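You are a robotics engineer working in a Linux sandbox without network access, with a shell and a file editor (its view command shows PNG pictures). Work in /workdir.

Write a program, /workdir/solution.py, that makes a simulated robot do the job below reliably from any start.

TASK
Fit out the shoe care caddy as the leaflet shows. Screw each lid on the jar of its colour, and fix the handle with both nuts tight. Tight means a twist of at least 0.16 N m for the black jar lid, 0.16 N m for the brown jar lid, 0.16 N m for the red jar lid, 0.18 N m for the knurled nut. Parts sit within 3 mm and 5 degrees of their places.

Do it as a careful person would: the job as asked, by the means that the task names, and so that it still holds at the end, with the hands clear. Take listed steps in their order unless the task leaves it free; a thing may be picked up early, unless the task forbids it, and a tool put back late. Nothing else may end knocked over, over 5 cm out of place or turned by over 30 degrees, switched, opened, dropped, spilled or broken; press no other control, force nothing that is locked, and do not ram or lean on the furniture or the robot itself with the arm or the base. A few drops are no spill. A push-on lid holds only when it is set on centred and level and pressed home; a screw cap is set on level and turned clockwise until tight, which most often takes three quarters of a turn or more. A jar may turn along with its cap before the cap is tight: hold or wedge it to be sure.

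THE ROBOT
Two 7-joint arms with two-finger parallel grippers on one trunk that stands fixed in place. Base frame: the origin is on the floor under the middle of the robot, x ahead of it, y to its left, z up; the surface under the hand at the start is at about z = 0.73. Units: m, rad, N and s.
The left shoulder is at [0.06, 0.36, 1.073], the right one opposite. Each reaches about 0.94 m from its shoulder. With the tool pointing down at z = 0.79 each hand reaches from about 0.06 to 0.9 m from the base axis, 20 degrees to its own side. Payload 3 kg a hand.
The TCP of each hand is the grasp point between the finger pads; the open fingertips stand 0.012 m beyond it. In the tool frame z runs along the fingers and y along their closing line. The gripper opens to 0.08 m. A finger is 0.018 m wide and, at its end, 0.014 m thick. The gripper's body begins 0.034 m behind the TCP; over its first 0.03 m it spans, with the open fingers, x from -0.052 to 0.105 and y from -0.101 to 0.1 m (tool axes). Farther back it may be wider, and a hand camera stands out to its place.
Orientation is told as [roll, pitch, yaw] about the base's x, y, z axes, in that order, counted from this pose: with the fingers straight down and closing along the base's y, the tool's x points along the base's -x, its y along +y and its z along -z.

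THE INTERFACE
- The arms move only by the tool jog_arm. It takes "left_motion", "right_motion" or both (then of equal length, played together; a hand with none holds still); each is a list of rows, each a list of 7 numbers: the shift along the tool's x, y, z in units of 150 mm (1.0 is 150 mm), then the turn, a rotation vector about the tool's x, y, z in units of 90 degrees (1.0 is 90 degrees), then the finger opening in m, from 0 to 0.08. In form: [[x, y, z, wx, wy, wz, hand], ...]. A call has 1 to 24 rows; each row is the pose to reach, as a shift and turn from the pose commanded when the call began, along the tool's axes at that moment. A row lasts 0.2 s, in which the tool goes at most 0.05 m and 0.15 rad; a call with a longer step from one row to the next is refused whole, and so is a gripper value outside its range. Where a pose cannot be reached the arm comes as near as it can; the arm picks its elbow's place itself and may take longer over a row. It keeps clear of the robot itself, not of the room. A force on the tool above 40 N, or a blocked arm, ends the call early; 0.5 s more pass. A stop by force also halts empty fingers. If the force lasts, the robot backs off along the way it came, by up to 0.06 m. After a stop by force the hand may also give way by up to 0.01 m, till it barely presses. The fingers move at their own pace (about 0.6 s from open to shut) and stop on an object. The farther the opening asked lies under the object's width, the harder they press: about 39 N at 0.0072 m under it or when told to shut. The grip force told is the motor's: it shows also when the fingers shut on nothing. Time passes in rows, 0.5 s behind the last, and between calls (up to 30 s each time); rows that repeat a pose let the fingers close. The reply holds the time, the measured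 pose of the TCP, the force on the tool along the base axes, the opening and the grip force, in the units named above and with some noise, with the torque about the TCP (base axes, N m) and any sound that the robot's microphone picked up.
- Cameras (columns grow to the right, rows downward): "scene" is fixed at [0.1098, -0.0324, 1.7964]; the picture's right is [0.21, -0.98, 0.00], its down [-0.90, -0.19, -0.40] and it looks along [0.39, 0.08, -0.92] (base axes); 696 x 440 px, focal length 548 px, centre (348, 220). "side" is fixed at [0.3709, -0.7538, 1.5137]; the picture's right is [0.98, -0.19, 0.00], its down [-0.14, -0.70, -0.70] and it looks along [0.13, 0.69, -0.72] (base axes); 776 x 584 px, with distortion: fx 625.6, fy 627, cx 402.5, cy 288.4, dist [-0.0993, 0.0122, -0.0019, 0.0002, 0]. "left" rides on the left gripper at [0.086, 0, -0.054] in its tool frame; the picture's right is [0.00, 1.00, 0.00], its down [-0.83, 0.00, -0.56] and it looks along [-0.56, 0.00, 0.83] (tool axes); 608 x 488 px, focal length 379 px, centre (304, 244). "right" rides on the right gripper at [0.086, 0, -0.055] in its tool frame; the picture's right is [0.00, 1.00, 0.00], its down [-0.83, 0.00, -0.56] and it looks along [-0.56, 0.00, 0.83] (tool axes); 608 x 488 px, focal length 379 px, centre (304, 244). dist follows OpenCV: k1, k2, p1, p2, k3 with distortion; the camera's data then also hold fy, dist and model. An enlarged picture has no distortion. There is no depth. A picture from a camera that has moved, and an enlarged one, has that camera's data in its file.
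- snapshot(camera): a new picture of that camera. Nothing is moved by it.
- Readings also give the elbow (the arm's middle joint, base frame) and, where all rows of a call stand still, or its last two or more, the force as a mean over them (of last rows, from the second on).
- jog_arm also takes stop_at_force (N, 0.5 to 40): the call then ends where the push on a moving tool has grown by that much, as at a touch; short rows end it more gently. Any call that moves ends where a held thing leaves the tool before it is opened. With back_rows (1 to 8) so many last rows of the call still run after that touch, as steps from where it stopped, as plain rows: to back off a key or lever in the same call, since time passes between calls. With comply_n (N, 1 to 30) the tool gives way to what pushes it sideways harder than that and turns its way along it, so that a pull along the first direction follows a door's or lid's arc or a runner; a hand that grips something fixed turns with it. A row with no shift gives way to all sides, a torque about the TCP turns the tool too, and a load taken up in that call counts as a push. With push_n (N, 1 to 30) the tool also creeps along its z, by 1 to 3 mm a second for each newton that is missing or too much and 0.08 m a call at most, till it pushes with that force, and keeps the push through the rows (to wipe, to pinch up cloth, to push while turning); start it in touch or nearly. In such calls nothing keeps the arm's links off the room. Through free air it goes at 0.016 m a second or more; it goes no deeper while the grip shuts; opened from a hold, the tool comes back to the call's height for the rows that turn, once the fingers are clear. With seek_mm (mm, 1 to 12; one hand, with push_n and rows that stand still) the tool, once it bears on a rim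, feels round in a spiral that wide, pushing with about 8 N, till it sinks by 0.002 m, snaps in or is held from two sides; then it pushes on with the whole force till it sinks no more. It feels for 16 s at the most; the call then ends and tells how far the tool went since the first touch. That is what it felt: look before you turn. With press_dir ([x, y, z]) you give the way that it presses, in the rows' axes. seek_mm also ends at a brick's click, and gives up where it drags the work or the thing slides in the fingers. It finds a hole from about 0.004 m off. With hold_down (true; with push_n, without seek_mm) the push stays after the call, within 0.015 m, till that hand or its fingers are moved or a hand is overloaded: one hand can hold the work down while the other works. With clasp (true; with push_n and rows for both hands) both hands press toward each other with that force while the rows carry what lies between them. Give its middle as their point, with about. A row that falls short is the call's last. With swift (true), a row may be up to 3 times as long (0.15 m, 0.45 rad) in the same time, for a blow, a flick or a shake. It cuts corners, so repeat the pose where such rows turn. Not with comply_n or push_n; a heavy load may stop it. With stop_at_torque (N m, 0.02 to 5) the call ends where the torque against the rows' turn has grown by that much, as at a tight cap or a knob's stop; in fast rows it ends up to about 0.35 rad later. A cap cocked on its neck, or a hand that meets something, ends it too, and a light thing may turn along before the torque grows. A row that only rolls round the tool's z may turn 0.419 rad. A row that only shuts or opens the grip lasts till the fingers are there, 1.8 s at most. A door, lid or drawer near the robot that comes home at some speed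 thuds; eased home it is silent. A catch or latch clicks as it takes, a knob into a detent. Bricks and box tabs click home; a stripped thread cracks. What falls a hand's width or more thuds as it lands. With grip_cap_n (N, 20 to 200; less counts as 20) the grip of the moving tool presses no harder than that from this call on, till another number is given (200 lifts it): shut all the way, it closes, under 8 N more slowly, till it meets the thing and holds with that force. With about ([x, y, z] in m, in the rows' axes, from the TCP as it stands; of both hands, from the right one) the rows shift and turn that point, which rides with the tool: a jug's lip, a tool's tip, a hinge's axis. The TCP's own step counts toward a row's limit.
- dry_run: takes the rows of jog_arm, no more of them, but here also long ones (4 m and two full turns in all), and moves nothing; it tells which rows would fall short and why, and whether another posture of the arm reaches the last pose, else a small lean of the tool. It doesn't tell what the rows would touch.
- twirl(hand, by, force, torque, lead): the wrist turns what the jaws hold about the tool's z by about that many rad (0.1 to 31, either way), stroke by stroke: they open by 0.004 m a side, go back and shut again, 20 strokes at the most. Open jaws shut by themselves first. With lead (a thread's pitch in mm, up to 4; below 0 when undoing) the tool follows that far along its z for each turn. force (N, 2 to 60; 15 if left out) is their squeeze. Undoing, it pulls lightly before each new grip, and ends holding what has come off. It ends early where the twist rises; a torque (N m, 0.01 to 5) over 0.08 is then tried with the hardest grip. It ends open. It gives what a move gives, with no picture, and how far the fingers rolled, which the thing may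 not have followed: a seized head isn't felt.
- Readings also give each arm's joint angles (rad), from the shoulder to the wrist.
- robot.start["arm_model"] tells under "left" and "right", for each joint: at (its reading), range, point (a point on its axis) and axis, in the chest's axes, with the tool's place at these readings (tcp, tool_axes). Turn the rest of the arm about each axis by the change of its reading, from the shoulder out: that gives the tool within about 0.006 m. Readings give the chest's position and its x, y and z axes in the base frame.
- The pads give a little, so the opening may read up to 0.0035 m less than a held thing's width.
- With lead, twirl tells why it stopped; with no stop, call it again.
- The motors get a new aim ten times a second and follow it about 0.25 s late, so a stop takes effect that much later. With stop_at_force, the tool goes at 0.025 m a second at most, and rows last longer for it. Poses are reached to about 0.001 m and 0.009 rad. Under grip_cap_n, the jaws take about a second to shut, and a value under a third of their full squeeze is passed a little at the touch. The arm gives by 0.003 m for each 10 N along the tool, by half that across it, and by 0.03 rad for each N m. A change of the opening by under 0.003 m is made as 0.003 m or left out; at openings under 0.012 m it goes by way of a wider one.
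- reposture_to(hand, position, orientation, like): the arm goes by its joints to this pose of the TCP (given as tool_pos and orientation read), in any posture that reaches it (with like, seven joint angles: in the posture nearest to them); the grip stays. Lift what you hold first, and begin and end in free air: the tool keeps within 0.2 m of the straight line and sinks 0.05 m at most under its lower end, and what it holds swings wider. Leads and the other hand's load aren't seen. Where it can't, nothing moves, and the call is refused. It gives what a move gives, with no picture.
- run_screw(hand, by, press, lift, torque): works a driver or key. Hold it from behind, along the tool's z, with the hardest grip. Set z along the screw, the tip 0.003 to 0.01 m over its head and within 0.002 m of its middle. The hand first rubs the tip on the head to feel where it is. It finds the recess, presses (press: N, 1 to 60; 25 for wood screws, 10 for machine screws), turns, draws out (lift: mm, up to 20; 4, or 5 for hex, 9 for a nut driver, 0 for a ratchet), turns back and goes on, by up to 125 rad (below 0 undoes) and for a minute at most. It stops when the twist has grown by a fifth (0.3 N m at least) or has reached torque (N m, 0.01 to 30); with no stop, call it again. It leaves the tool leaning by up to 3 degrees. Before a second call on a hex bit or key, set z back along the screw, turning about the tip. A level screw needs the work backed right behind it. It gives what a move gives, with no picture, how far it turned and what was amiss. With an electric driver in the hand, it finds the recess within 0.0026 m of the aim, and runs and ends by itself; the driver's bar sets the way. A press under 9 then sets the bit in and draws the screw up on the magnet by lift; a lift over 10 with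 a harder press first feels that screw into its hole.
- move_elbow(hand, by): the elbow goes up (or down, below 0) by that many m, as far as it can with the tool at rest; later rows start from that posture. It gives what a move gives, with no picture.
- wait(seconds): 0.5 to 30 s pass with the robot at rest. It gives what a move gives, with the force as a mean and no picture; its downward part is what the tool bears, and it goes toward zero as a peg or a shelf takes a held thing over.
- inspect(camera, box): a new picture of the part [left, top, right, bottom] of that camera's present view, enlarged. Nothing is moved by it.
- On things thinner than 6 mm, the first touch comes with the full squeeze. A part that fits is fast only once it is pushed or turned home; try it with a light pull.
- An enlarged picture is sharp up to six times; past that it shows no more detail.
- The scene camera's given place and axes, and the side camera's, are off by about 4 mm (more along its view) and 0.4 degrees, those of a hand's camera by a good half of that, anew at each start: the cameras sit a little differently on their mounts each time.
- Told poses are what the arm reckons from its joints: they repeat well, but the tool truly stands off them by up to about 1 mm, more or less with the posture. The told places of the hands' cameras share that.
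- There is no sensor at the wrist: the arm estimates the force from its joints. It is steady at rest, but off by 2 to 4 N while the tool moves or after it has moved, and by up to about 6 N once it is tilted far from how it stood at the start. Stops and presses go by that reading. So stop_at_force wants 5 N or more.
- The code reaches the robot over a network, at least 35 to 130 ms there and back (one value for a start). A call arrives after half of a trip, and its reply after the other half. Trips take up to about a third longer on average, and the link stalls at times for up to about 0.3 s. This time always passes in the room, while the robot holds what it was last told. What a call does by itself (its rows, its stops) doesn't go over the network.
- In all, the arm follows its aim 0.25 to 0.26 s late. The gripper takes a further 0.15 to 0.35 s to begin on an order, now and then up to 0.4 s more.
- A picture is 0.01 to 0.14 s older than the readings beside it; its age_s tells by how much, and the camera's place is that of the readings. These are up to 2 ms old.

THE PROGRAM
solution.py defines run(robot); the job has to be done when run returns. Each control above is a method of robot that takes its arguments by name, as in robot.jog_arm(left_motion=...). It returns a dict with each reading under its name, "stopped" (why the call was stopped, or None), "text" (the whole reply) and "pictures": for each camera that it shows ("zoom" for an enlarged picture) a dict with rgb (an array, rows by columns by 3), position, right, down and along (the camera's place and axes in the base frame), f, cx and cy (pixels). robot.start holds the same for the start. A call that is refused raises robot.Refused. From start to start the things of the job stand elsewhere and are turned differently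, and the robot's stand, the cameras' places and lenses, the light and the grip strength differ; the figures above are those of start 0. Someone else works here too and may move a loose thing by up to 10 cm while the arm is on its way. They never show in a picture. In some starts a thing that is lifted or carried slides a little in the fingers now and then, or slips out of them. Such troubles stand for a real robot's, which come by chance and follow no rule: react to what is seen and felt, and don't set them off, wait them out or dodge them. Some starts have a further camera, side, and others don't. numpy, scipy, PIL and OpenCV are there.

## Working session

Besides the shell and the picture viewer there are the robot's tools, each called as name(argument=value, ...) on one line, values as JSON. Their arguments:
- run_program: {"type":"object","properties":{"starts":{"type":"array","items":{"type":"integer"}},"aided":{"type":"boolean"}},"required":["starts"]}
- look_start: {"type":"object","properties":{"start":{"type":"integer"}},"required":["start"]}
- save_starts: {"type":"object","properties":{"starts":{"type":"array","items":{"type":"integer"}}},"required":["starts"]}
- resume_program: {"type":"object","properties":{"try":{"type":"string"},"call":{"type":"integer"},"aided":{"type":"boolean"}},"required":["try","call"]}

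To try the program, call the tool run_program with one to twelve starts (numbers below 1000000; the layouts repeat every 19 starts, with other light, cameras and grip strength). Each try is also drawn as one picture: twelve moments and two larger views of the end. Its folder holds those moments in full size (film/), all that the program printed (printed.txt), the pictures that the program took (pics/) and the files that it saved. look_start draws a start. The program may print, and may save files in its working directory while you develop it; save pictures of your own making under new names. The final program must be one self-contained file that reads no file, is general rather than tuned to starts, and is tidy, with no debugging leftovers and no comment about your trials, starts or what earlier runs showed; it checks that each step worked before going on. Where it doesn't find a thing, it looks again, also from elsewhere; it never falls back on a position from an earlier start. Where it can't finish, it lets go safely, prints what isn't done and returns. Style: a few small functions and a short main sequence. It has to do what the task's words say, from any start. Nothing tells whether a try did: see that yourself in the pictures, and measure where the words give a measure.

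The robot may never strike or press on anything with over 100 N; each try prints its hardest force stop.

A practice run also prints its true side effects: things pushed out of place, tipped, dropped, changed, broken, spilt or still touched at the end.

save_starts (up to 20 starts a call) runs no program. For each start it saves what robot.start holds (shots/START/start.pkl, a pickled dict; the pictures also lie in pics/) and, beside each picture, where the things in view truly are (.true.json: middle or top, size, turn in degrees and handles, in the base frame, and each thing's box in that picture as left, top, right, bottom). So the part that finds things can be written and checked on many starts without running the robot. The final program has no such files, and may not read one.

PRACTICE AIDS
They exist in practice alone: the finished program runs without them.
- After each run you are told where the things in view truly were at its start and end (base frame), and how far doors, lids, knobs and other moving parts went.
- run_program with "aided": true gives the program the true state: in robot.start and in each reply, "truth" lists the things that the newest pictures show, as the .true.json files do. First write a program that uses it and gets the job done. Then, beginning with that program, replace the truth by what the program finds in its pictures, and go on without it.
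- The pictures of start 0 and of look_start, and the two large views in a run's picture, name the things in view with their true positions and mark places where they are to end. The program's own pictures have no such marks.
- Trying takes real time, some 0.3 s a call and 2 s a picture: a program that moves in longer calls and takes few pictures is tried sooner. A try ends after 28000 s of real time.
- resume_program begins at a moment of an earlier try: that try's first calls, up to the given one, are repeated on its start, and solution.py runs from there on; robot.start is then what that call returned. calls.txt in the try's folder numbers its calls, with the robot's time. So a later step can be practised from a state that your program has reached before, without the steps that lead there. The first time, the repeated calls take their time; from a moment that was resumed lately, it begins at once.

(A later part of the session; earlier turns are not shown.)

run_program(starts=[143,144,145,146,147,148])

```text
start 143: the program ran to its end; ended at 1810 s after 917 calls; force stops 0; side effects: none; picture: runs/047_start143/film.png
truly, at the start (base frame, m): long divider middle [0.491, -0.059, 0.763], turned -90.0 degrees; short divider middle [0.523, -0.264, 0.763], turned -90.0 degrees; short divider middle [0.523, -0.306, 0.763], turned -90.0 degrees; short divider middle [0.523, -0.348, 0.763], turned -90.0 degrees; black cream jar middle [0.745, 0.302, 0.761], turned 34.0 degrees; black cream dauber middle [0.438, -0.284, 0.789], turned -90.0 degrees; brown cream jar middle [0.591, 0.325, 0.766], turned -50.0 degrees; brown cream dauber middle [0.438, -0.339, 0.789], turned -90.0 degrees; red cream jar middle [0.5, 0.305, 0.766], turned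 76.0 degrees; red cream dauber middle [0.438, -0.394, 0.789], turned -90.0 degrees; dauber block middle [0.777, -0.069, 0.752], turned -151.0 degrees; shine sponge middle [0.749, -0.296, 0.76], turned 7.0 degrees; horsehair brush middle [0.652, -0.406, 0.763], turned -6.0 degrees; caddy handle middle [0.435, -0.059, 0.748], turned -90.0 degrees; black jar lid middle [0.709, 0.152, 0.748], turned -113.0 degrees; brown jar lid middle [0.588, 0.186, 0.748], turned -90.0 degrees
truly, at the end (base frame, m): long divider middle [0.616, -0.055, 0.771], turned -90.0 degrees; short divider middle [0.584, 0.013, 0.771], turned -90.0 degrees; short divider middle [0.584, -0.056, 0.771], turned -90.0 degrees; short divider middle [0.584, -0.124, 0.771], turned -90.0 degrees; black cream jar middle [0.583, 0.048, 0.774], turned 161.0 degrees; black cream dauber middle [0.649, 0.063, 0.809], turned -70.0 degrees; brown cream jar middle [0.583, -0.021, 0.774], turned -139.0 degrees; brown cream dauber middle [0.649, 0.029, 0.809], turned -65.0 degrees; red cream jar middle [0.582, -0.091, 0.774], turned 161.0 degrees; red cream dauber middle [0.649, -0.004, 0.809], turned -57.0 degrees; dauber block middle [0.649, 0.029, 0.771], turned -90.0 degrees; shine sponge middle [0.584, -0.158, 0.773], turned 0.0 degrees; horsehair brush middle [0.649, -0.108, 0.771], turned 90.0 degrees; caddy handle middle [0.614, -0.054, 0.866], turned -90.0 degrees; black jar lid middle [0.583, 0.048, 0.795], turned -100.0 degrees; brown jar lid middle [0.583, -0.021, 0.795], turned 42.0 degrees
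long divider: 0.4 mm and 0.1 degrees off its place
short divider: 1.3 mm and 0.2 degrees off its place
short divider: 1.9 mm and 0.5 degrees off its place
short divider: 1.6 mm and 0.1 degrees off its place
black jar: 0.7 mm and 0.0 degrees off its place
brown jar: 0.9 mm and 0.0 degrees off its place
red jar: 1.1 mm and 0.0 degrees off its place
black lid: 0.2 mm and 0.0 degrees off its place
brown lid: 1.9 mm and 1.3 degrees off its place
the fingers did not close on the red lid
red lid: 1.1 mm and 0.0 degrees off its place
sponge: 1.7 mm and 0.3 degrees off its place
brush: 0.5 mm and 0.2 degrees off its place
dauber block: 0.3 mm and 0.3 degrees off its place
black dauber: 0.5 mm and 0.0 degrees off its place
brown dauber: 1.5 mm and 0.0 degrees off its place
red dauber: 1.4 mm and 0.0 degrees off its place
handle: 0.3 mm and 0.2 degrees off its place
nut: 0.9 mm and 0.0 degrees off its place
nut: 0.9 mm and 0.0 degrees off its place

start 144: the program ran to its end; ended at 1906 s after 927 calls; force stops 0; side effects: none; picture: runs/047_start144/film.png
truly, at the start (base frame, m): long divider middle [0.391, -0.059, 0.763], turned -90.0 degrees; short divider middle [0.423, -0.264, 0.763], turned -90.0 degrees; short divider middle [0.423, -0.306, 0.763], turned -90.0 degrees; short divider middle [0.423, -0.348, 0.763], turned -90.0 degrees; black cream jar middle [0.578, 0.286, 0.766], turned -90.0 degrees; black cream dauber middle [0.338, -0.284, 0.789], turned -90.0 degrees; brown cream jar middle [0.481, 0.298, 0.766], turned 4.0 degrees; brown cream dauber middle [0.338, -0.339, 0.789], turned -90.0 degrees; red cream jar middle [0.389, 0.318, 0.766], turned 38.0 degrees; red cream dauber middle [0.338, -0.394, 0.789], turned -90.0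 degrees; dauber block middle [0.435, -0.428, 0.763], turned 2.0 degrees; shine sponge middle [0.653, -0.239, 0.759], turned 88.0 degrees; horsehair brush middle [0.613, -0.413, 0.763], turned 20.0 degrees; caddy handle middle [0.318, -0.09, 0.748], turned -99.0 degrees; black jar lid middle [0.642, 0.074, 0.743], turned 18.0 degrees; brown jar lid middle [0.488, 0.186, 0.748], turned -90.0 degrees
truly, at the end (base frame, m): long divider middle [0.518, -0.057, 0.771], turned -89.0 degrees; short divider middle [0.486, -0.057, 0.771], turned -89.0 degrees; short divider middle [0.485, 0.011, 0.771], turned -89.0 degrees; short divider middle [0.486, -0.127, 0.771], turned -90.0 degrees; black cream jar middle [0.483, 0.045, 0.774], turned 31.0 degrees; black cream dauber middle [0.548, 0.062, 0.809], turned -59.0 degrees; brown cream jar middle [0.483, -0.022, 0.774], turned 142.0 degrees; brown cream dauber middle [0.549, 0.028, 0.809], turned -54.0 degrees; red cream jar middle [0.485, -0.093, 0.774], turned 106.0 degrees; red cream dauber middle [0.55, -0.004, 0.809], turned -28.0 degrees; dauber block middle [0.549, 0.029, 0.771], turned 91.0 degrees; shine sponge middle [0.488, -0.161, 0.773], turned 90.0 degrees; horsehair brush middle [0.551, -0.109, 0.771], turned 91.0 degrees; caddy handle middle [0.517, -0.057, 0.866], turned -89.0 degrees; black jar lid middle [0.483, 0.045, 0.795], turned -73.0 degrees; brown jar lid middle [0.483, -0.022, 0.795], turned -85.0 degrees
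long divider: 0.3 mm and 0.3 degrees off its place
short divider: 1.4 mm and 0.5 degrees off its place
short divider: 1.3 mm and 0.2 degrees off its place
short divider: 1.6 mm and 0.3 degrees off its place
black jar: 0.7 mm and 0.0 degrees off its place
brown jar: 0.4 mm and 0.0 degrees off its place
red jar: 0.7 mm and 0.0 degrees off its place
black lid: 0.7 mm and 0.0 degrees off its place
brown lid: 1.5 mm and 1.0 degrees off its place
red lid: 1.5 mm and 0.0 degrees off its place
sponge: 1.1 mm and 0.8 degrees off its place
brush: 0.7 mm and 0.2 degrees off its place
dauber block: 0.7 mm and 0.4 degrees off its place
black dauber: 1.0 mm and 0.0 degrees off its place
brown dauber: 0.9 mm and 0.0 degrees off its place
red dauber: 1.3 mm and 0.0 degrees off its place
handle: 0.6 mm and 0.2 degrees off its place
the fingers did not close on the nut
nut: 1.0 mm and 0.0 degrees off its place
nut: 0.5 mm and 0.0 degrees off its place

start 145: the program ran to its end; ended at 1908 s after 895 calls; force stops 0; side effects: none; picture: runs/047_start145/film.png
truly, at the start (base frame, m): long divider middle [0.541, -0.059, 0.763], turned -90.0 degrees; short divider middle [0.573, -0.264, 0.763], turned -90.0 degrees; short divider middle [0.573, -0.306, 0.763], turned -90.0 degrees; short divider middle [0.573, -0.348, 0.763], turned -90.0 degrees; black cream jar middle [0.791, 0.285, 0.761], turned 81.0 degrees; black cream dauber middle [0.488, -0.284, 0.789], turned -90.0 degrees; brown cream jar middle [0.671, 0.267, 0.766], turned -166.0 degrees; brown cream dauber middle [0.488, -0.339, 0.789], turned -90.0 degrees; red cream jar middle [0.486, 0.309, 0.766], turned -55.0 degrees; red cream dauber middle [0.488, -0.394, 0.789], turned -90.0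 degrees; dauber block middle [0.658, -0.304, 0.763], turned -90.0 degrees; shine sponge middle [0.8, -0.219, 0.759], turned 1.0 degrees; horsehair brush middle [0.673, -0.411, 0.763], turned 0.0 degrees; caddy handle middle [0.485, -0.059, 0.748], turned -90.0 degrees; black jar lid middle [0.762, 0.158, 0.748], turned 116.0 degrees; brown jar lid middle [0.663, 0.166, 0.748], turned 104.0 degrees
truly, at the end (base frame, m): long divider middle [0.671, -0.055, 0.771], turned -91.0 degrees; short divider middle [0.638, -0.054, 0.771], turned -92.0 degrees; short divider middle [0.64, 0.015, 0.771], turned -91.0 degrees; short divider middle [0.636, -0.123, 0.771], turned -92.0 degrees; black cream jar middle [0.64, 0.05, 0.774], turned -77.0 degrees; black cream dauber middle [0.706, 0.065, 0.809], turned -76.0 degrees; brown cream jar middle [0.639, -0.019, 0.774], turned -17.0 degrees; brown cream dauber middle [0.706, 0.031, 0.809], turned -66.0 degrees; red cream jar middle [0.637, -0.088, 0.774], turned -1.0 degrees; red cream dauber middle [0.705, -0.002, 0.809], turned -53.0 degrees; dauber block middle [0.705, 0.031, 0.771], turned -91.0 degrees; shine sponge middle [0.636, -0.155, 0.773], turned -91.0 degrees; horsehair brush middle [0.702, -0.107, 0.771], turned 89.0 degrees; caddy handle middle [0.668, -0.056, 0.866], turned -91.0 degrees; black jar lid middle [0.64, 0.05, 0.795], turned 118.0 degrees; brown jar lid middle [0.639, -0.019, 0.795], turned 127.0 degrees
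long divider: 0.5 mm and 0.2 degrees off its place
short divider: 1.4 mm and 0.1 degrees off its place
short divider: 1.6 mm and 0.2 degrees off its place
short divider: 1.5 mm and 0.2 degrees off its place
black jar: 0.8 mm and 0.0 degrees off its place
the brown jar is not where it should be
brown jar: 0.7 mm and 0.0 degrees off its place
red jar: 0.4 mm and 0.0 degrees off its place
black lid: 0.6 mm and 0.0 degrees off its place
brown lid: 1.0 mm and 0.0 degrees off its place
red lid: 0.4 mm and 0.0 degrees off its place
sponge: 1.6 mm and 0.3 degrees off its place
brush: 0.3 mm and 0.1 degrees off its place
dauber block: 0.5 mm and 0.3 degrees off its place
black dauber: 0.7 mm and 0.0 degrees off its place
brown dauber: 1.0 mm and 0.1 degrees off its place
red dauber: 0.5 mm and 0.0 degrees off its place
handle: 1.4 mm and 0.3 degrees off its place
nut: 0.7 mm and 0.0 degrees off its place
nut: 0.7 mm and 0.0 degrees off its place

start 146: the program ran to its end; ended at 1834 s after 881 calls; force stops 0; side effects: none; picture: runs/047_start146/film.png
truly, at the start (base frame, m): long divider middle [0.391, -0.009, 0.763], turned -90.0 degrees; short divider middle [0.423, -0.214, 0.763], turned -90.0 degrees; short divider middle [0.423, -0.256, 0.763], turned -90.0 degrees; short divider middle [0.423, -0.298, 0.763], turned -90.0 degrees; black cream jar middle [0.644, 0.315, 0.761], turned -153.0 degrees; black cream dauber middle [0.338, -0.234, 0.789], turned -90.0 degrees; brown cream jar middle [0.495, 0.366, 0.766], turned 44.0 degrees; brown cream dauber middle [0.338, -0.289, 0.789], turned -90.0 degrees; red cream jar middle [0.398, 0.336, 0.766], turned -90.0 degrees; red cream dauber middle [0.338, -0.344, 0.789], turned -90.0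 degrees; dauber block middle [0.508, -0.254, 0.763], turned -90.0 degrees; shine sponge middle [0.668, -0.112, 0.754], turned -124.0 degrees; horsehair brush middle [0.523, -0.361, 0.763], turned 0.0 degrees; caddy handle middle [0.333, 0.015, 0.748], turned -90.0 degrees; black jar lid middle [0.585, 0.193, 0.748], turned -14.0 degrees; brown jar lid middle [0.488, 0.236, 0.748], turned -90.0 degrees
truly, at the end (base frame, m): long divider middle [0.516, -0.007, 0.771], turned -92.0 degrees; short divider middle [0.486, 0.063, 0.771], turned -92.0 degrees; short divider middle [0.484, -0.006, 0.771], turned -91.0 degrees; short divider middle [0.482, -0.074, 0.771], turned -91.0 degrees; black cream jar middle [0.486, 0.097, 0.774], turned -64.0 degrees; black cream dauber middle [0.552, 0.111, 0.809], turned -48.0 degrees; brown cream jar middle [0.485, 0.03, 0.774], turned -149.0 degrees; brown cream dauber middle [0.551, 0.078, 0.809], turned -46.0 degrees; red cream jar middle [0.482, -0.04, 0.774], turned -31.0 degrees; red cream dauber middle [0.55, 0.045, 0.809], turned -48.0 degrees; dauber block middle [0.551, 0.078, 0.771], turned -92.0 degrees; shine sponge middle [0.481, -0.11, 0.773], turned -92.0 degrees; horsehair brush middle [0.547, -0.06, 0.771], turned 88.0 degrees; caddy handle middle [0.515, -0.007, 0.866], turned -92.0 degrees; black jar lid middle [0.486, 0.097, 0.795], turned -17.0 degrees; brown jar lid middle [0.485, 0.03, 0.795], turned -40.0 degrees
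long divider: 0.2 mm and 0.2 degrees off its place
short divider: 1.2 mm and 0.4 degrees off its place
short divider: 1.2 mm and 0.3 degrees off its place
short divider: 1.0 mm and 0.3 degrees off its place
black jar: 0.5 mm and 0.0 degrees off its place
brown jar: 0.3 mm and 0.0 degrees off its place
red jar: 0.2 mm and 0.0 degrees off its place
black lid: 0.6 mm and 0.0 degrees off its place
brown lid: 2.4 mm and 1.8 degrees off its place
red lid: 1.1 mm and 0.0 degrees off its place
the fingers did not close on the sponge
sponge: 1.2 mm and 0.4 degrees off its place
brush: 0.7 mm and 0.3 degrees off its place
dauber block: 1.2 mm and 0.2 degrees off its place
black dauber: 0.8 mm and 0.0 degrees off its place
brown dauber: 1.1 mm and 0.0 degrees off its place
red dauber: 0.8 mm and 0.0 degrees off its place
handle: 0.6 mm and 0.2 degrees off its place
nut: 0.9 mm and 0.0 degrees off its place
nut: 0.9 mm and 0.0 degrees off its place

start 147: the program ran to its end; ended at 1662 s after 797 calls; force stops 0; side effects: none; picture: runs/047_start147/film.png
truly, at the start (base frame, m): long divider middle [0.441, -0.009, 0.763], turned -90.0 degrees; short divider middle [0.473, -0.214, 0.763], turned -90.0 degrees; short divider middle [0.473, -0.256, 0.763], turned -90.0 degrees; short divider middle [0.473, -0.298, 0.763], turned -90.0 degrees; black cream jar middle [0.654, 0.38, 0.766], turned 26.0 degrees; black cream dauber middle [0.388, -0.234, 0.789], turned -90.0 degrees; brown cream jar middle [0.559, 0.302, 0.766], turned 82.0 degrees; brown cream dauber middle [0.388, -0.289, 0.789], turned -90.0 degrees; red cream jar middle [0.477, 0.302, 0.766], turned 2.0 degrees; red cream dauber middle [0.388, -0.344, 0.789], turned -90.0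 degrees; dauber block middle [0.558, -0.254, 0.763], turned -90.0 degrees; shine sponge middle [0.727, -0.163, 0.754], turned -64.0 degrees; horsehair brush middle [0.689, -0.309, 0.762], turned 36.0 degrees; caddy handle middle [0.385, -0.009, 0.748], turned -90.0 degrees; black jar lid middle [0.685, 0.187, 0.745], turned -102.0 degrees; brown jar lid middle [0.601, 0.224, 0.748], turned 17.0 degrees
truly, at the end (base frame, m): long divider middle [0.568, -0.009, 0.771], turned -91.0 degrees; short divider middle [0.537, 0.06, 0.771], turned -91.0 degrees; short divider middle [0.536, -0.008, 0.771], turned -91.0 degrees; short divider middle [0.534, -0.077, 0.771], turned -91.0 degrees; black cream jar middle [0.539, 0.095, 0.774], turned -165.0 degrees; black cream dauber middle [0.603, 0.108, 0.809], turned -84.0 degrees; brown cream jar middle [0.537, 0.027, 0.774], turned -148.0 degrees; brown cream dauber middle [0.602, 0.075, 0.809], turned -74.0 degrees; red cream jar middle [0.535, -0.043, 0.774], turned 65.0 degrees; red cream dauber middle [0.601, 0.042, 0.809], turned -57.0 degrees; dauber block middle [0.602, 0.075, 0.771], turned -91.0 degrees; shine sponge middle [0.533, -0.113, 0.773], turned -92.0 degrees; horsehair brush middle [0.6, -0.063, 0.771], turned 89.0 degrees; caddy handle middle [0.566, -0.008, 0.866], turned -91.0 degrees; black jar lid middle [0.539, 0.095, 0.795], turned -158.0 degrees; brown jar lid middle [0.537, 0.027, 0.795], turned 26.0 degrees
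long divider: 0.3 mm and 0.2 degrees off its place
short divider: 1.4 mm and 0.2 degrees off its place
short divider: 0.7 mm and 0.3 degrees off its place
short divider: 1.5 mm and 0.4 degrees off its place
black jar: 0.1 mm and 0.0 degrees off its place
brown jar: 0.5 mm and 0.1 degrees off its place
red jar: 0.6 mm and 0.0 degrees off its place
black lid: 1.0 mm and 0.0 degrees off its place
brown lid: 0.7 mm and 0.0 degrees off its place
red lid: 0.5 mm and 0.0 degrees off its place
sponge: 1.5 mm and 0.5 degrees off its place
brush: 0.9 mm and 0.0 degrees off its place
dauber block: 0.4 mm and 0.1 degrees off its place
black dauber: 1.2 mm and 0.0 degrees off its place
brown dauber: 0.5 mm and 0.0 degrees off its place
red dauber: 0.5 mm and 0.0 degrees off its place
handle: 0.7 mm and 0.1 degrees off its place
nut: 1.2 mm and 0.0 degrees off its place
nut: 0.8 mm and 0.0 degrees off its place

start 148: the program ran to its end; ended at 1886 s after 896 calls; force stops 0; side effects: none; picture: runs/047_start148/film.png
truly, at the start (base frame, m): long divider middle [0.341, 0.041, 0.763], turned -90.0 degrees; short divider middle [0.373, -0.164, 0.763], turned -90.0 degrees; short divider middle [0.373, -0.206, 0.763], turned -90.0 degrees; short divider middle [0.373, -0.248, 0.763], turned -90.0 degrees; black cream jar middle [0.522, 0.448, 0.761], turned 63.0 degrees; black cream dauber middle [0.288, -0.184, 0.789], turned -90.0 degrees; brown cream jar middle [0.438, 0.386, 0.766], turned -90.0 degrees; brown cream dauber middle [0.288, -0.239, 0.789], turned -90.0 degrees; red cream jar middle [0.31, 0.424, 0.766], turned 172.0 degrees; red cream dauber middle [0.288, -0.294, 0.789], turned -90.0 degrees; dauber block middle [0.458, -0.204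, 0.763], turned -90.0 degrees; shine sponge middle [0.614, 0.066, 0.754], turned -76.0 degrees; horsehair brush middle [0.473, -0.311, 0.763], turned 0.0 degrees; caddy handle middle [0.285, 0.041, 0.748], turned -90.0 degrees; black jar lid middle [0.528, 0.286, 0.748], turned -90.0 degrees; brown jar lid middle [0.44, 0.304, 0.748], turned -27.0 degrees
truly, at the end (base frame, m): long divider middle [0.47, 0.04, 0.771], turned -91.0 degrees; short divider middle [0.439, 0.109, 0.771], turned -91.0 degrees; short divider middle [0.438, 0.04, 0.771], turned -91.0 degrees; short divider middle [0.436, -0.029, 0.771], turned -91.0 degrees; black cream jar middle [0.439, 0.143, 0.774], turned -164.0 degrees; black cream dauber middle [0.503, 0.156, 0.809], turned -44.0 degrees; brown cream jar middle [0.437, 0.075, 0.774], turned 13.0 degrees; brown cream dauber middle [0.503, 0.123, 0.809], turned -35.0 degrees; red cream jar middle [0.437, 0.006, 0.774], turned -81.0 degrees; red cream dauber middle [0.502, 0.09, 0.809], turned -52.0 degrees; dauber block middle [0.503, 0.123, 0.771], turned -91.0 degrees; shine sponge middle [0.436, -0.064, 0.773], turned 180.0 degrees; horsehair brush middle [0.502, -0.014, 0.771], turned 89.0 degrees; caddy handle middle [0.467, 0.039, 0.866], turned -91.0 degrees; black jar lid middle [0.439, 0.143, 0.795], turned -128.0 degrees; brown jar lid middle [0.437, 0.075, 0.795], turned -60.0 degrees
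long divider: 0.3 mm and 0.2 degrees off its place
short divider: 0.5 mm and 0.2 degrees off its place
short divider: 1.1 mm and 0.2 degrees off its place
short divider: 1.4 mm and 0.2 degrees off its place
black jar: 0.5 mm and 0.0 degrees off its place
brown jar: 0.6 mm and 0.0 degrees off its place
red jar: 0.2 mm and 0.0 degrees off its place
black lid: 0.4 mm and 0.0 degrees off its place
brown lid: 0.7 mm and 0.0 degrees off its place
red lid: 0.4 mm and 0.0 degrees off its place
sponge: 1.2 mm and 0.5 degrees off its place
brush: 1.0 mm and 0.3 degrees off its place
dauber block: 0.2 mm and 0.4 degrees off its place
black dauber: 1.5 mm and 0.0 degrees off its place
brown dauber: 0.7 mm and 0.0 degrees off its place
red dauber: 0.8 mm and 0.0 degrees off its place
handle: 1.0 mm and 0.2 degrees off its place
nut: 1.0 mm and 0.0 degrees off its place
nut: 0.5 mm and 0.0 degrees off its place
```

```bash
cd /workdir; cmp solution.py runs/047_start143/solution.py && echo same; ls dev/resume.txt 2>&1
```

```text
same
ls: cannot access 'dev/resume.txt': No such file or directory
```

```bash
cd /workdir; ls runs | tail -8; cmp solution.py runs/047_*/solution.py 2>&1 | head; ls dev/resume.txt 2>&1
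```

```text
046_start140
046_start142
047_start143
047_start144
047_start145
047_start146
047_start147
047_start148
cmp: invalid --ignore-initial value ‘runs/047_start144/solution.py’
cmp: Try 'cmp --help' for more information.
ls: cannot access 'dev/resume.txt': No such file or directory
```

run_program(starts=[149,150,151,152])

```text
start 149: the program ran to its end; ended at 2029 s after 828 calls; force stops 0; side effects: none; picture: runs/048_start149/film.png
truly, at the start (base frame, m): long divider middle [0.491, -0.009, 0.763], turned -90.0 degrees; short divider middle [0.523, -0.214, 0.763], turned -90.0 degrees; short divider middle [0.523, -0.256, 0.763], turned -90.0 degrees; short divider middle [0.523, -0.298, 0.763], turned -90.0 degrees; black cream jar middle [0.711, 0.394, 0.762], turned -22.0 degrees; black cream dauber middle [0.438, -0.234, 0.789], turned -90.0 degrees; brown cream jar middle [0.597, 0.364, 0.766], turned 69.0 degrees; brown cream dauber middle [0.438, -0.289, 0.789], turned -90.0 degrees; red cream jar middle [0.498, 0.336, 0.766], turned -90.0 degrees; red cream dauber middle [0.438, -0.344, 0.789], turned -90.0 degrees; dauber block middle [0.608, -0.254, 0.763], turned -90.0 degrees; shine sponge middle [0.776, -0.254, 0.754], turned 57.0 degrees; horsehair brush middle [0.634, -0.361, 0.763], turned -171.0 degrees; caddy handle middle [0.435, -0.009, 0.748], turned -90.0 degrees; black jar lid middle [0.678, 0.236, 0.748], turned -90.0 degrees; brown jar lid middle [0.579, 0.222, 0.748], turned 162.0 degrees
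truly, at the end (base frame, m): long divider middle [0.616, -0.004, 0.771], turned -93.0 degrees; short divider middle [0.587, 0.066, 0.771], turned -92.0 degrees; short divider middle [0.584, -0.002, 0.771], turned -92.0 degrees; short divider middle [0.581, -0.071, 0.771], turned -92.0 degrees; black cream jar middle [0.589, 0.099, 0.774], turned 102.0 degrees; black cream dauber middle [0.651, 0.112, 0.809], turned -86.0 degrees; brown cream jar middle [0.588, 0.031, 0.774], turned -149.0 degrees; brown cream dauber middle [0.651, 0.078, 0.809], turned -70.0 degrees; red cream jar middle [0.585, -0.037, 0.774], turned -32.0 degrees; red cream dauber middle [0.651, 0.045, 0.809], turned -54.0 degrees; dauber block middle [0.651, 0.078, 0.771], turned -91.0 degrees; shine sponge middle [0.581, -0.106, 0.773], turned 83.0 degrees; horsehair brush middle [0.648, -0.056, 0.771], turned -91.0 degrees; caddy handle middle [0.614, -0.004, 0.866], turned -93.0 degrees; black jar lid middle [0.589, 0.099, 0.795], turned -122.0 degrees; brown jar lid middle [0.588, 0.031, 0.795], turned 165.0 degrees
long divider: 0.1 mm and 0.1 degrees off its place
short divider: 0.6 mm and 0.4 degrees off its place
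short divider: 0.9 mm and 0.1 degrees off its place
short divider: 1.2 mm and 0.2 degrees off its place
black jar: 1.1 mm and 0.0 degrees off its place
brown jar: 1.0 mm and 0.0 degrees off its place
red jar: 0.8 mm and 0.0 degrees off its place
black lid: 0.4 mm and 0.0 degrees off its place
brown lid: 0.8 mm and 0.0 degrees off its place
red lid: 0.6 mm and 0.0 degrees off its place
sponge: 0.6 mm and 0.3 degrees off its place
brush: 0.9 mm and 0.2 degrees off its place
dauber block: 0.6 mm and 0.1 degrees off its place
black dauber: 1.2 mm and 0.0 degrees off its place
brown dauber: 1.6 mm and 0.0 degrees off its place
red dauber: 2.1 mm and 0.0 degrees off its place
handle: 0.5 mm and 0.2 degrees off its place
the nut does not get tight
nut: 1.0 mm and 0.0 degrees off its place
nut: 0.5 mm and 0.0 degrees off its place

start 150: the program ran to its end; ended at 1505 s after 674 calls; force stops 0; side effects: none; picture: runs/048_start150/film.png
truly, at the start (base frame, m): long divider middle [0.491, -0.009, 0.763], turned -90.0 degrees; short divider middle [0.523, -0.214, 0.763], turned -90.0 degrees; short divider middle [0.523, -0.256, 0.763], turned -90.0 degrees; short divider middle [0.523, -0.298, 0.763], turned -90.0 degrees; black cream jar middle [0.721, 0.339, 0.766], turned -145.0 degrees; black cream dauber middle [0.438, -0.234, 0.789], turned -90.0 degrees; brown cream jar middle [0.591, 0.358, 0.766], turned -154.0 degrees; brown cream dauber middle [0.438, -0.289, 0.789], turned -90.0 degrees; red cream jar middle [0.49, 0.365, 0.766], turned -156.0 degrees; red cream dauber middle [0.438, -0.344, 0.789], turned -90.0 degrees; dauber block middle [0.608, -0.254, 0.763], turned -90.0 degrees; shine sponge middle [0.764, -0.191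, 0.754], turned 39.0 degrees; horsehair brush middle [0.623, -0.361, 0.763], turned 0.0 degrees; caddy handle middle [0.435, -0.009, 0.748], turned -90.0 degrees; black jar lid middle [0.704, 0.235, 0.748], turned -157.0 degrees; brown jar lid middle [0.585, 0.221, 0.748], turned -15.0 degrees
truly, at the end (base frame, m): long divider middle [0.622, -0.009, 0.771], turned -90.0 degrees; short divider middle [0.589, 0.06, 0.771], turned -90.0 degrees; short divider middle [0.589, -0.009, 0.771], turned -90.0 degrees; short divider middle [0.589, -0.078, 0.771], turned -90.0 degrees; black cream jar middle [0.493, 0.057, 0.766], turned 117.0 degrees; black cream dauber middle [0.438, -0.234, 0.789], turned -90.0 degrees; brown cream jar middle [0.591, 0.358, 0.766], turned -154.0 degrees; brown cream dauber middle [0.438, -0.289, 0.789], turned -90.0 degrees; red cream jar middle [0.49, 0.365, 0.766], turned -156.0 degrees; red cream dauber middle [0.438, -0.344, 0.789], turned -90.0 degrees; dauber block middle [0.608, -0.254, 0.763], turned -90.0 degrees; shine sponge middle [0.764, -0.191, 0.754], turned 39.0 degrees; horsehair brush middle [0.623, -0.361, 0.763], turned 0.0 degrees; caddy handle middle [0.434, -0.009, 0.748], turned -90.0 degrees; black jar lid middle [0.704, 0.235, 0.748], turned -157.0 degrees; brown jar lid middle [0.585, 0.221, 0.748], turned -15.0 degrees
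long divider: 0.5 mm and 0.2 degrees off its place
short divider: 1.2 mm and 0.6 degrees off its place
short divider: 1.3 mm and 0.5 degrees off its place
short divider: 1.2 mm and 0.3 degrees off its place
the black jar did not get there: stopped in row 5 (left hand): the held thing left the tool; the commanded pose is now the measured one
the black jar is not where it should be
the black jar is not to be seen
the black jar is not to be seen
Stopping: the black jar could not be fitted. Not done: black jar, brown jar, red jar, black lid, brown lid, red lid, sponge, brush, dauber block, black dauber, brown dauber, red dauber, handle, nut, nut.

start 151: the program ran to its end; ended at 2218 s after 1051 calls; force stops 0; side effects: none; picture: runs/048_start151/film.png
truly, at the start (base frame, m): long divider middle [0.541, -0.059, 0.763], turned -90.0 degrees; short divider middle [0.573, -0.264, 0.763], turned -90.0 degrees; short divider middle [0.573, -0.306, 0.763], turned -90.0 degrees; short divider middle [0.573, -0.348, 0.763], turned -90.0 degrees; black cream jar middle [0.714, 0.311, 0.766], turned 160.0 degrees; black cream dauber middle [0.488, -0.284, 0.789], turned -90.0 degrees; brown cream jar middle [0.638, 0.286, 0.766], turned -90.0 degrees; brown cream dauber middle [0.488, -0.339, 0.789], turned -90.0 degrees; red cream jar middle [0.555, 0.263, 0.766], turned -176.0 degrees; red cream dauber middle [0.488, -0.394, 0.789], turned -90.0 degrees; dauber block middle [0.752, -0.425, 0.763], turned 84.0 degrees; shine sponge middle [0.791, -0.277, 0.761], turned -166.0 degrees; horsehair brush middle [0.601, -0.413, 0.763], turned -8.0 degrees; caddy handle middle [0.485, -0.059, 0.748], turned -90.0 degrees; black jar lid middle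 [0.779, 0.217, 0.746], turned -95.0 degrees; brown jar lid middle [0.641, 0.151, 0.748], turned 164.0 degrees
truly, at the end (base frame, m): long divider middle [0.667, -0.056, 0.771], turned -90.0 degrees; short divider middle [0.635, 0.013, 0.771], turned -91.0 degrees; short divider middle [0.634, -0.055, 0.771], turned -90.0 degrees; short divider middle [0.633, -0.125, 0.771], turned -91.0 degrees; black cream jar middle [0.634, 0.048, 0.774], turned -17.0 degrees; black cream dauber middle [0.701, 0.062, 0.809], turned -58.0 degrees; brown cream jar middle [0.634, -0.021, 0.774], turned 75.0 degrees; brown cream dauber middle [0.7, 0.029, 0.809], turned -57.0 degrees; red cream jar middle [0.633, -0.091, 0.774], turned 44.0 degrees; red cream dauber middle [0.7, -0.004, 0.809], turned -59.0 degrees; dauber block middle [0.7, 0.029, 0.771], turned 89.0 degrees; shine sponge middle [0.633, -0.161, 0.773], turned 90.0 degrees; horsehair brush middle [0.699, -0.109, 0.771], turned -91.0 degrees; caddy handle middle [0.665, -0.056, 0.866], turned -91.0 degrees; black jar lid middle [0.634, 0.048, 0.795], turned 30.0 degrees; brown jar lid middle [0.634, -0.021, 0.795], turned -174.0 degrees
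long divider: 0.4 mm and 0.1 degrees off its place
short divider: 1.3 mm and 0.1 degrees off its place
short divider: 1.7 mm and 0.2 degrees off its place
short divider: 1.5 mm and 0.2 degrees off its place
black jar: 1.2 mm and 0.1 degrees off its place
brown jar: 0.8 mm and 0.0 degrees off its place
red jar: 0.5 mm and 0.0 degrees off its place
black lid: 0.5 mm and 0.0 degrees off its place
brown lid: 1.6 mm and 1.2 degrees off its place
red lid: 0.8 mm and 0.0 degrees off its place
sponge: 0.8 mm and 0.7 degrees off its place
brush: 0.9 mm and 0.2 degrees off its place
the dauber block did not get there: stopped in row 4 (right hand): the held thing left the tool; the commanded pose is now the measured one
dauber block: 1.0 mm and 0.2 degrees off its place
black dauber: 0.3 mm and 0.0 degrees off its place
brown dauber: 0.7 mm and 0.0 degrees off its place
red dauber: 0.8 mm and 0.0 degrees off its place
handle: 0.6 mm and 0.2 degrees off its place
nut: 0.8 mm and 0.0 degrees off its place
the nut did not get there: stopped in row 24 (left hand): the held thing left the tool; the commanded pose is now the measured one
the nut is not where it should be
nut: 0.7 mm and 0.0 degrees off its place

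start 152: the program ran to its end; ended at 1922 s after 942 calls; force stops 0; side effects: none; picture: runs/048_start152/film.png
truly, at the start (base frame, m): long divider middle [0.441, -0.009, 0.763], turned -90.0 degrees; short divider middle [0.473, -0.214, 0.763], turned -90.0 degrees; short divider middle [0.473, -0.256, 0.763], turned -90.0 degrees; short divider middle [0.473, -0.298, 0.763], turned -90.0 degrees; black cream jar middle [0.621, 0.393, 0.763], turned 10.0 degrees; black cream dauber middle [0.388, -0.234, 0.789], turned -90.0 degrees; brown cream jar middle [0.527, 0.347, 0.766], turned -124.0 degrees; brown cream dauber middle [0.388, -0.289, 0.789], turned -90.0 degrees; red cream jar middle [0.375, 0.398, 0.762], turned -29.0 degrees; red cream dauber middle [0.388, -0.344, 0.789], turned -90.0 degrees; dauber block middle [0.558, -0.254, 0.763], turned -90.0 degrees; shine sponge middle [0.724, -0.301, 0.754], turned 131.0 degrees; horsehair brush middle [0.591, -0.391, 0.763], turned -175.0 degrees; caddy handle middle [0.385, -0.009, 0.748], turned -90.0 degrees; black jar lid middle [0.655, 0.239, 0.748], turned -113.0 degrees; brown jar lid middle [0.538, 0.236, 0.748], turned -90.0 degrees
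truly, at the end (base frame, m): long divider middle [0.568, -0.009, 0.771], turned -91.0 degrees; short divider middle [0.537, 0.061, 0.771], turned -92.0 degrees; short divider middle [0.536, -0.008, 0.771], turned -91.0 degrees; short divider middle [0.535, -0.077, 0.771], turned -91.0 degrees; black cream jar middle [0.536, 0.096, 0.774], turned 141.0 degrees; black cream dauber middle [0.603, 0.112, 0.809], turned -75.0 degrees; brown cream jar middle [0.536, 0.026, 0.774], turned -56.0 degrees; brown cream dauber middle [0.602, 0.078, 0.809], turned -71.0 degrees; red cream jar middle [0.535, -0.042, 0.774], turned -82.0 degrees; red cream dauber middle [0.601, 0.046, 0.809], turned -64.0 degrees; dauber block middle [0.602, 0.079, 0.771], turned -91.0 degrees; shine sponge middle [0.534, -0.112, 0.773], turned 179.0 degrees; horsehair brush middle [0.601, -0.062, 0.771], turned -91.0 degrees; caddy handle middle [0.566, -0.008, 0.866], turned -91.0 degrees; black jar lid middle [0.536, 0.096, 0.795], turned -159.0 degrees; brown jar lid middle [0.536, 0.026, 0.795], turned 176.0 degrees
long divider: 0.5 mm and 0.2 degrees off its place
short divider: 1.2 mm and 0.2 degrees off its place
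short divider: 1.6 mm and 0.1 degrees off its place
short divider: 1.5 mm and 0.4 degrees off its place
black jar: 0.5 mm and 0.0 degrees off its place
brown jar: 0.8 mm and 0.0 degrees off its place
red jar: 0.5 mm and 0.0 degrees off its place
black lid: 1.4 mm and 0.0 degrees off its place
brown lid: 0.9 mm and 0.0 degrees off its place
red lid: 0.8 mm and 0.0 degrees off its place
sponge: 0.6 mm and 0.1 degrees off its place
brush: 0.7 mm and 0.3 degrees off its place
dauber block: 0.6 mm and 0.4 degrees off its place
black dauber: 1.8 mm and 0.0 degrees off its place
brown dauber: 2.1 mm and 0.0 degrees off its place
red dauber: 1.5 mm and 0.0 degrees off its place
brown dauber: 1.6 mm and 0.0 degrees off its place
handle: 0.4 mm and 0.2 degrees off its place
the nut is not where it should be
the nut did not get there: stopped in row 6 (left hand): the held thing left the tool; the commanded pose is now the measured one
nut: 0.8 mm and 0.0 degrees off its place
nut: 1.0 mm and 0.0 degrees off its place
```

```bash
cd /workdir; cmp solution.py runs/048_start150/solution.py && echo same; wc -l solution.py src/*.py; ls runs/048_start150 runs/048_start150/pics | head -80; tail -40 runs/048_start150/calls.txt
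```

```text
same
  1751 solution.py
   179 src/a_arm.py
   115 src/b_shapes.py
   123 src/c_parts.py
   125 src/d_vision.py
   110 src/e_hand.py
   274 src/f_find.py
   219 src/g_plan.py
   215 src/h_bench.py
   391 src/i_steps.py
  3502 total
runs/048_start150:
calls.txt
film
film.png
pics
printed.txt
solution.py

runs/048_start150/pics:
000_left.json
000_left.png
000_right.json
000_right.png
000_scene.json
000_scene.png
000_side.json
000_side.png
008_right.json
008_right.png
012_right.json
012_right.png
015_right.json
015_right.png
019_right.json
019_right.png
022_right.json
022_right.png
026_right.json
026_right.png
030_right.json
030_right.png
033_right.json
033_right.png
037_right.json
037_right.png
040_right.json
040_right.png
044_right.json
044_right.png
051_left.json
051_left.png
055_left.json
055_left.png
058_left.json
058_left.png
062_left.json
062_left.png
065_left.json
065_left.png
069_left.json
069_left.png
072_left.json
072_left.png
076_left.json
076_left.png
079_left.json
079_left.png
083_left.json
083_left.png
092_right.json
092_right.png
094_right.json
094_right.png
098_right.json
098_right.png
102_right.json
102_right.png
104_right.json
104_right.png
113_right.json
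113_right.png
115_right.json
115_right.png
120_right.json
120_right.png
122_right.json
122_right.png
125_right.json
125_right.png
129_right.json
635 1376.9 s jog_arm
636 1377.0 s snapshot
637 1404.8 s jog_arm
638 1408.7 s reposture_to
639 1409.7 s jog_arm
640 1414.0 s reposture_to
641 1415.0 s jog_arm
642 1415.1 s snapshot
643 1417.8 s reposture_to
644 1418.8 s jog_arm
645 1418.9 s snapshot
646 1420.9 s reposture_to
647 1421.9 s jog_arm
648 1422.0 s snapshot
649 1424.7 s reposture_to
650 1425.7 s jog_arm
651 1425.8 s snapshot
652 1428.1 s reposture_to
653 1429.2 s jog_arm
654 1429.2 s snapshot
655 1461.2 s reposture_to
656 1462.2 s jog_arm
657 1462.3 s snapshot
658 1464.8 s reposture_to
659 1465.8 s jog_arm
660 1465.9 s snapshot
661 1467.7 s reposture_to
662 1468.7 s jog_arm
663 1468.8 s snapshot
664 1471.4 s reposture_to
665 1472.4 s jog_arm
666 1472.5 s snapshot
667 1474.8 s reposture_to
668 1475.8 s jog_arm
669 1475.9 s snapshot
670 1498.9 s jog_arm
671 1500.3 s jog_arm
672 1501.1 s jog_arm
673 1504.0 s reposture_to
674 1505.0 s jog_arm
```

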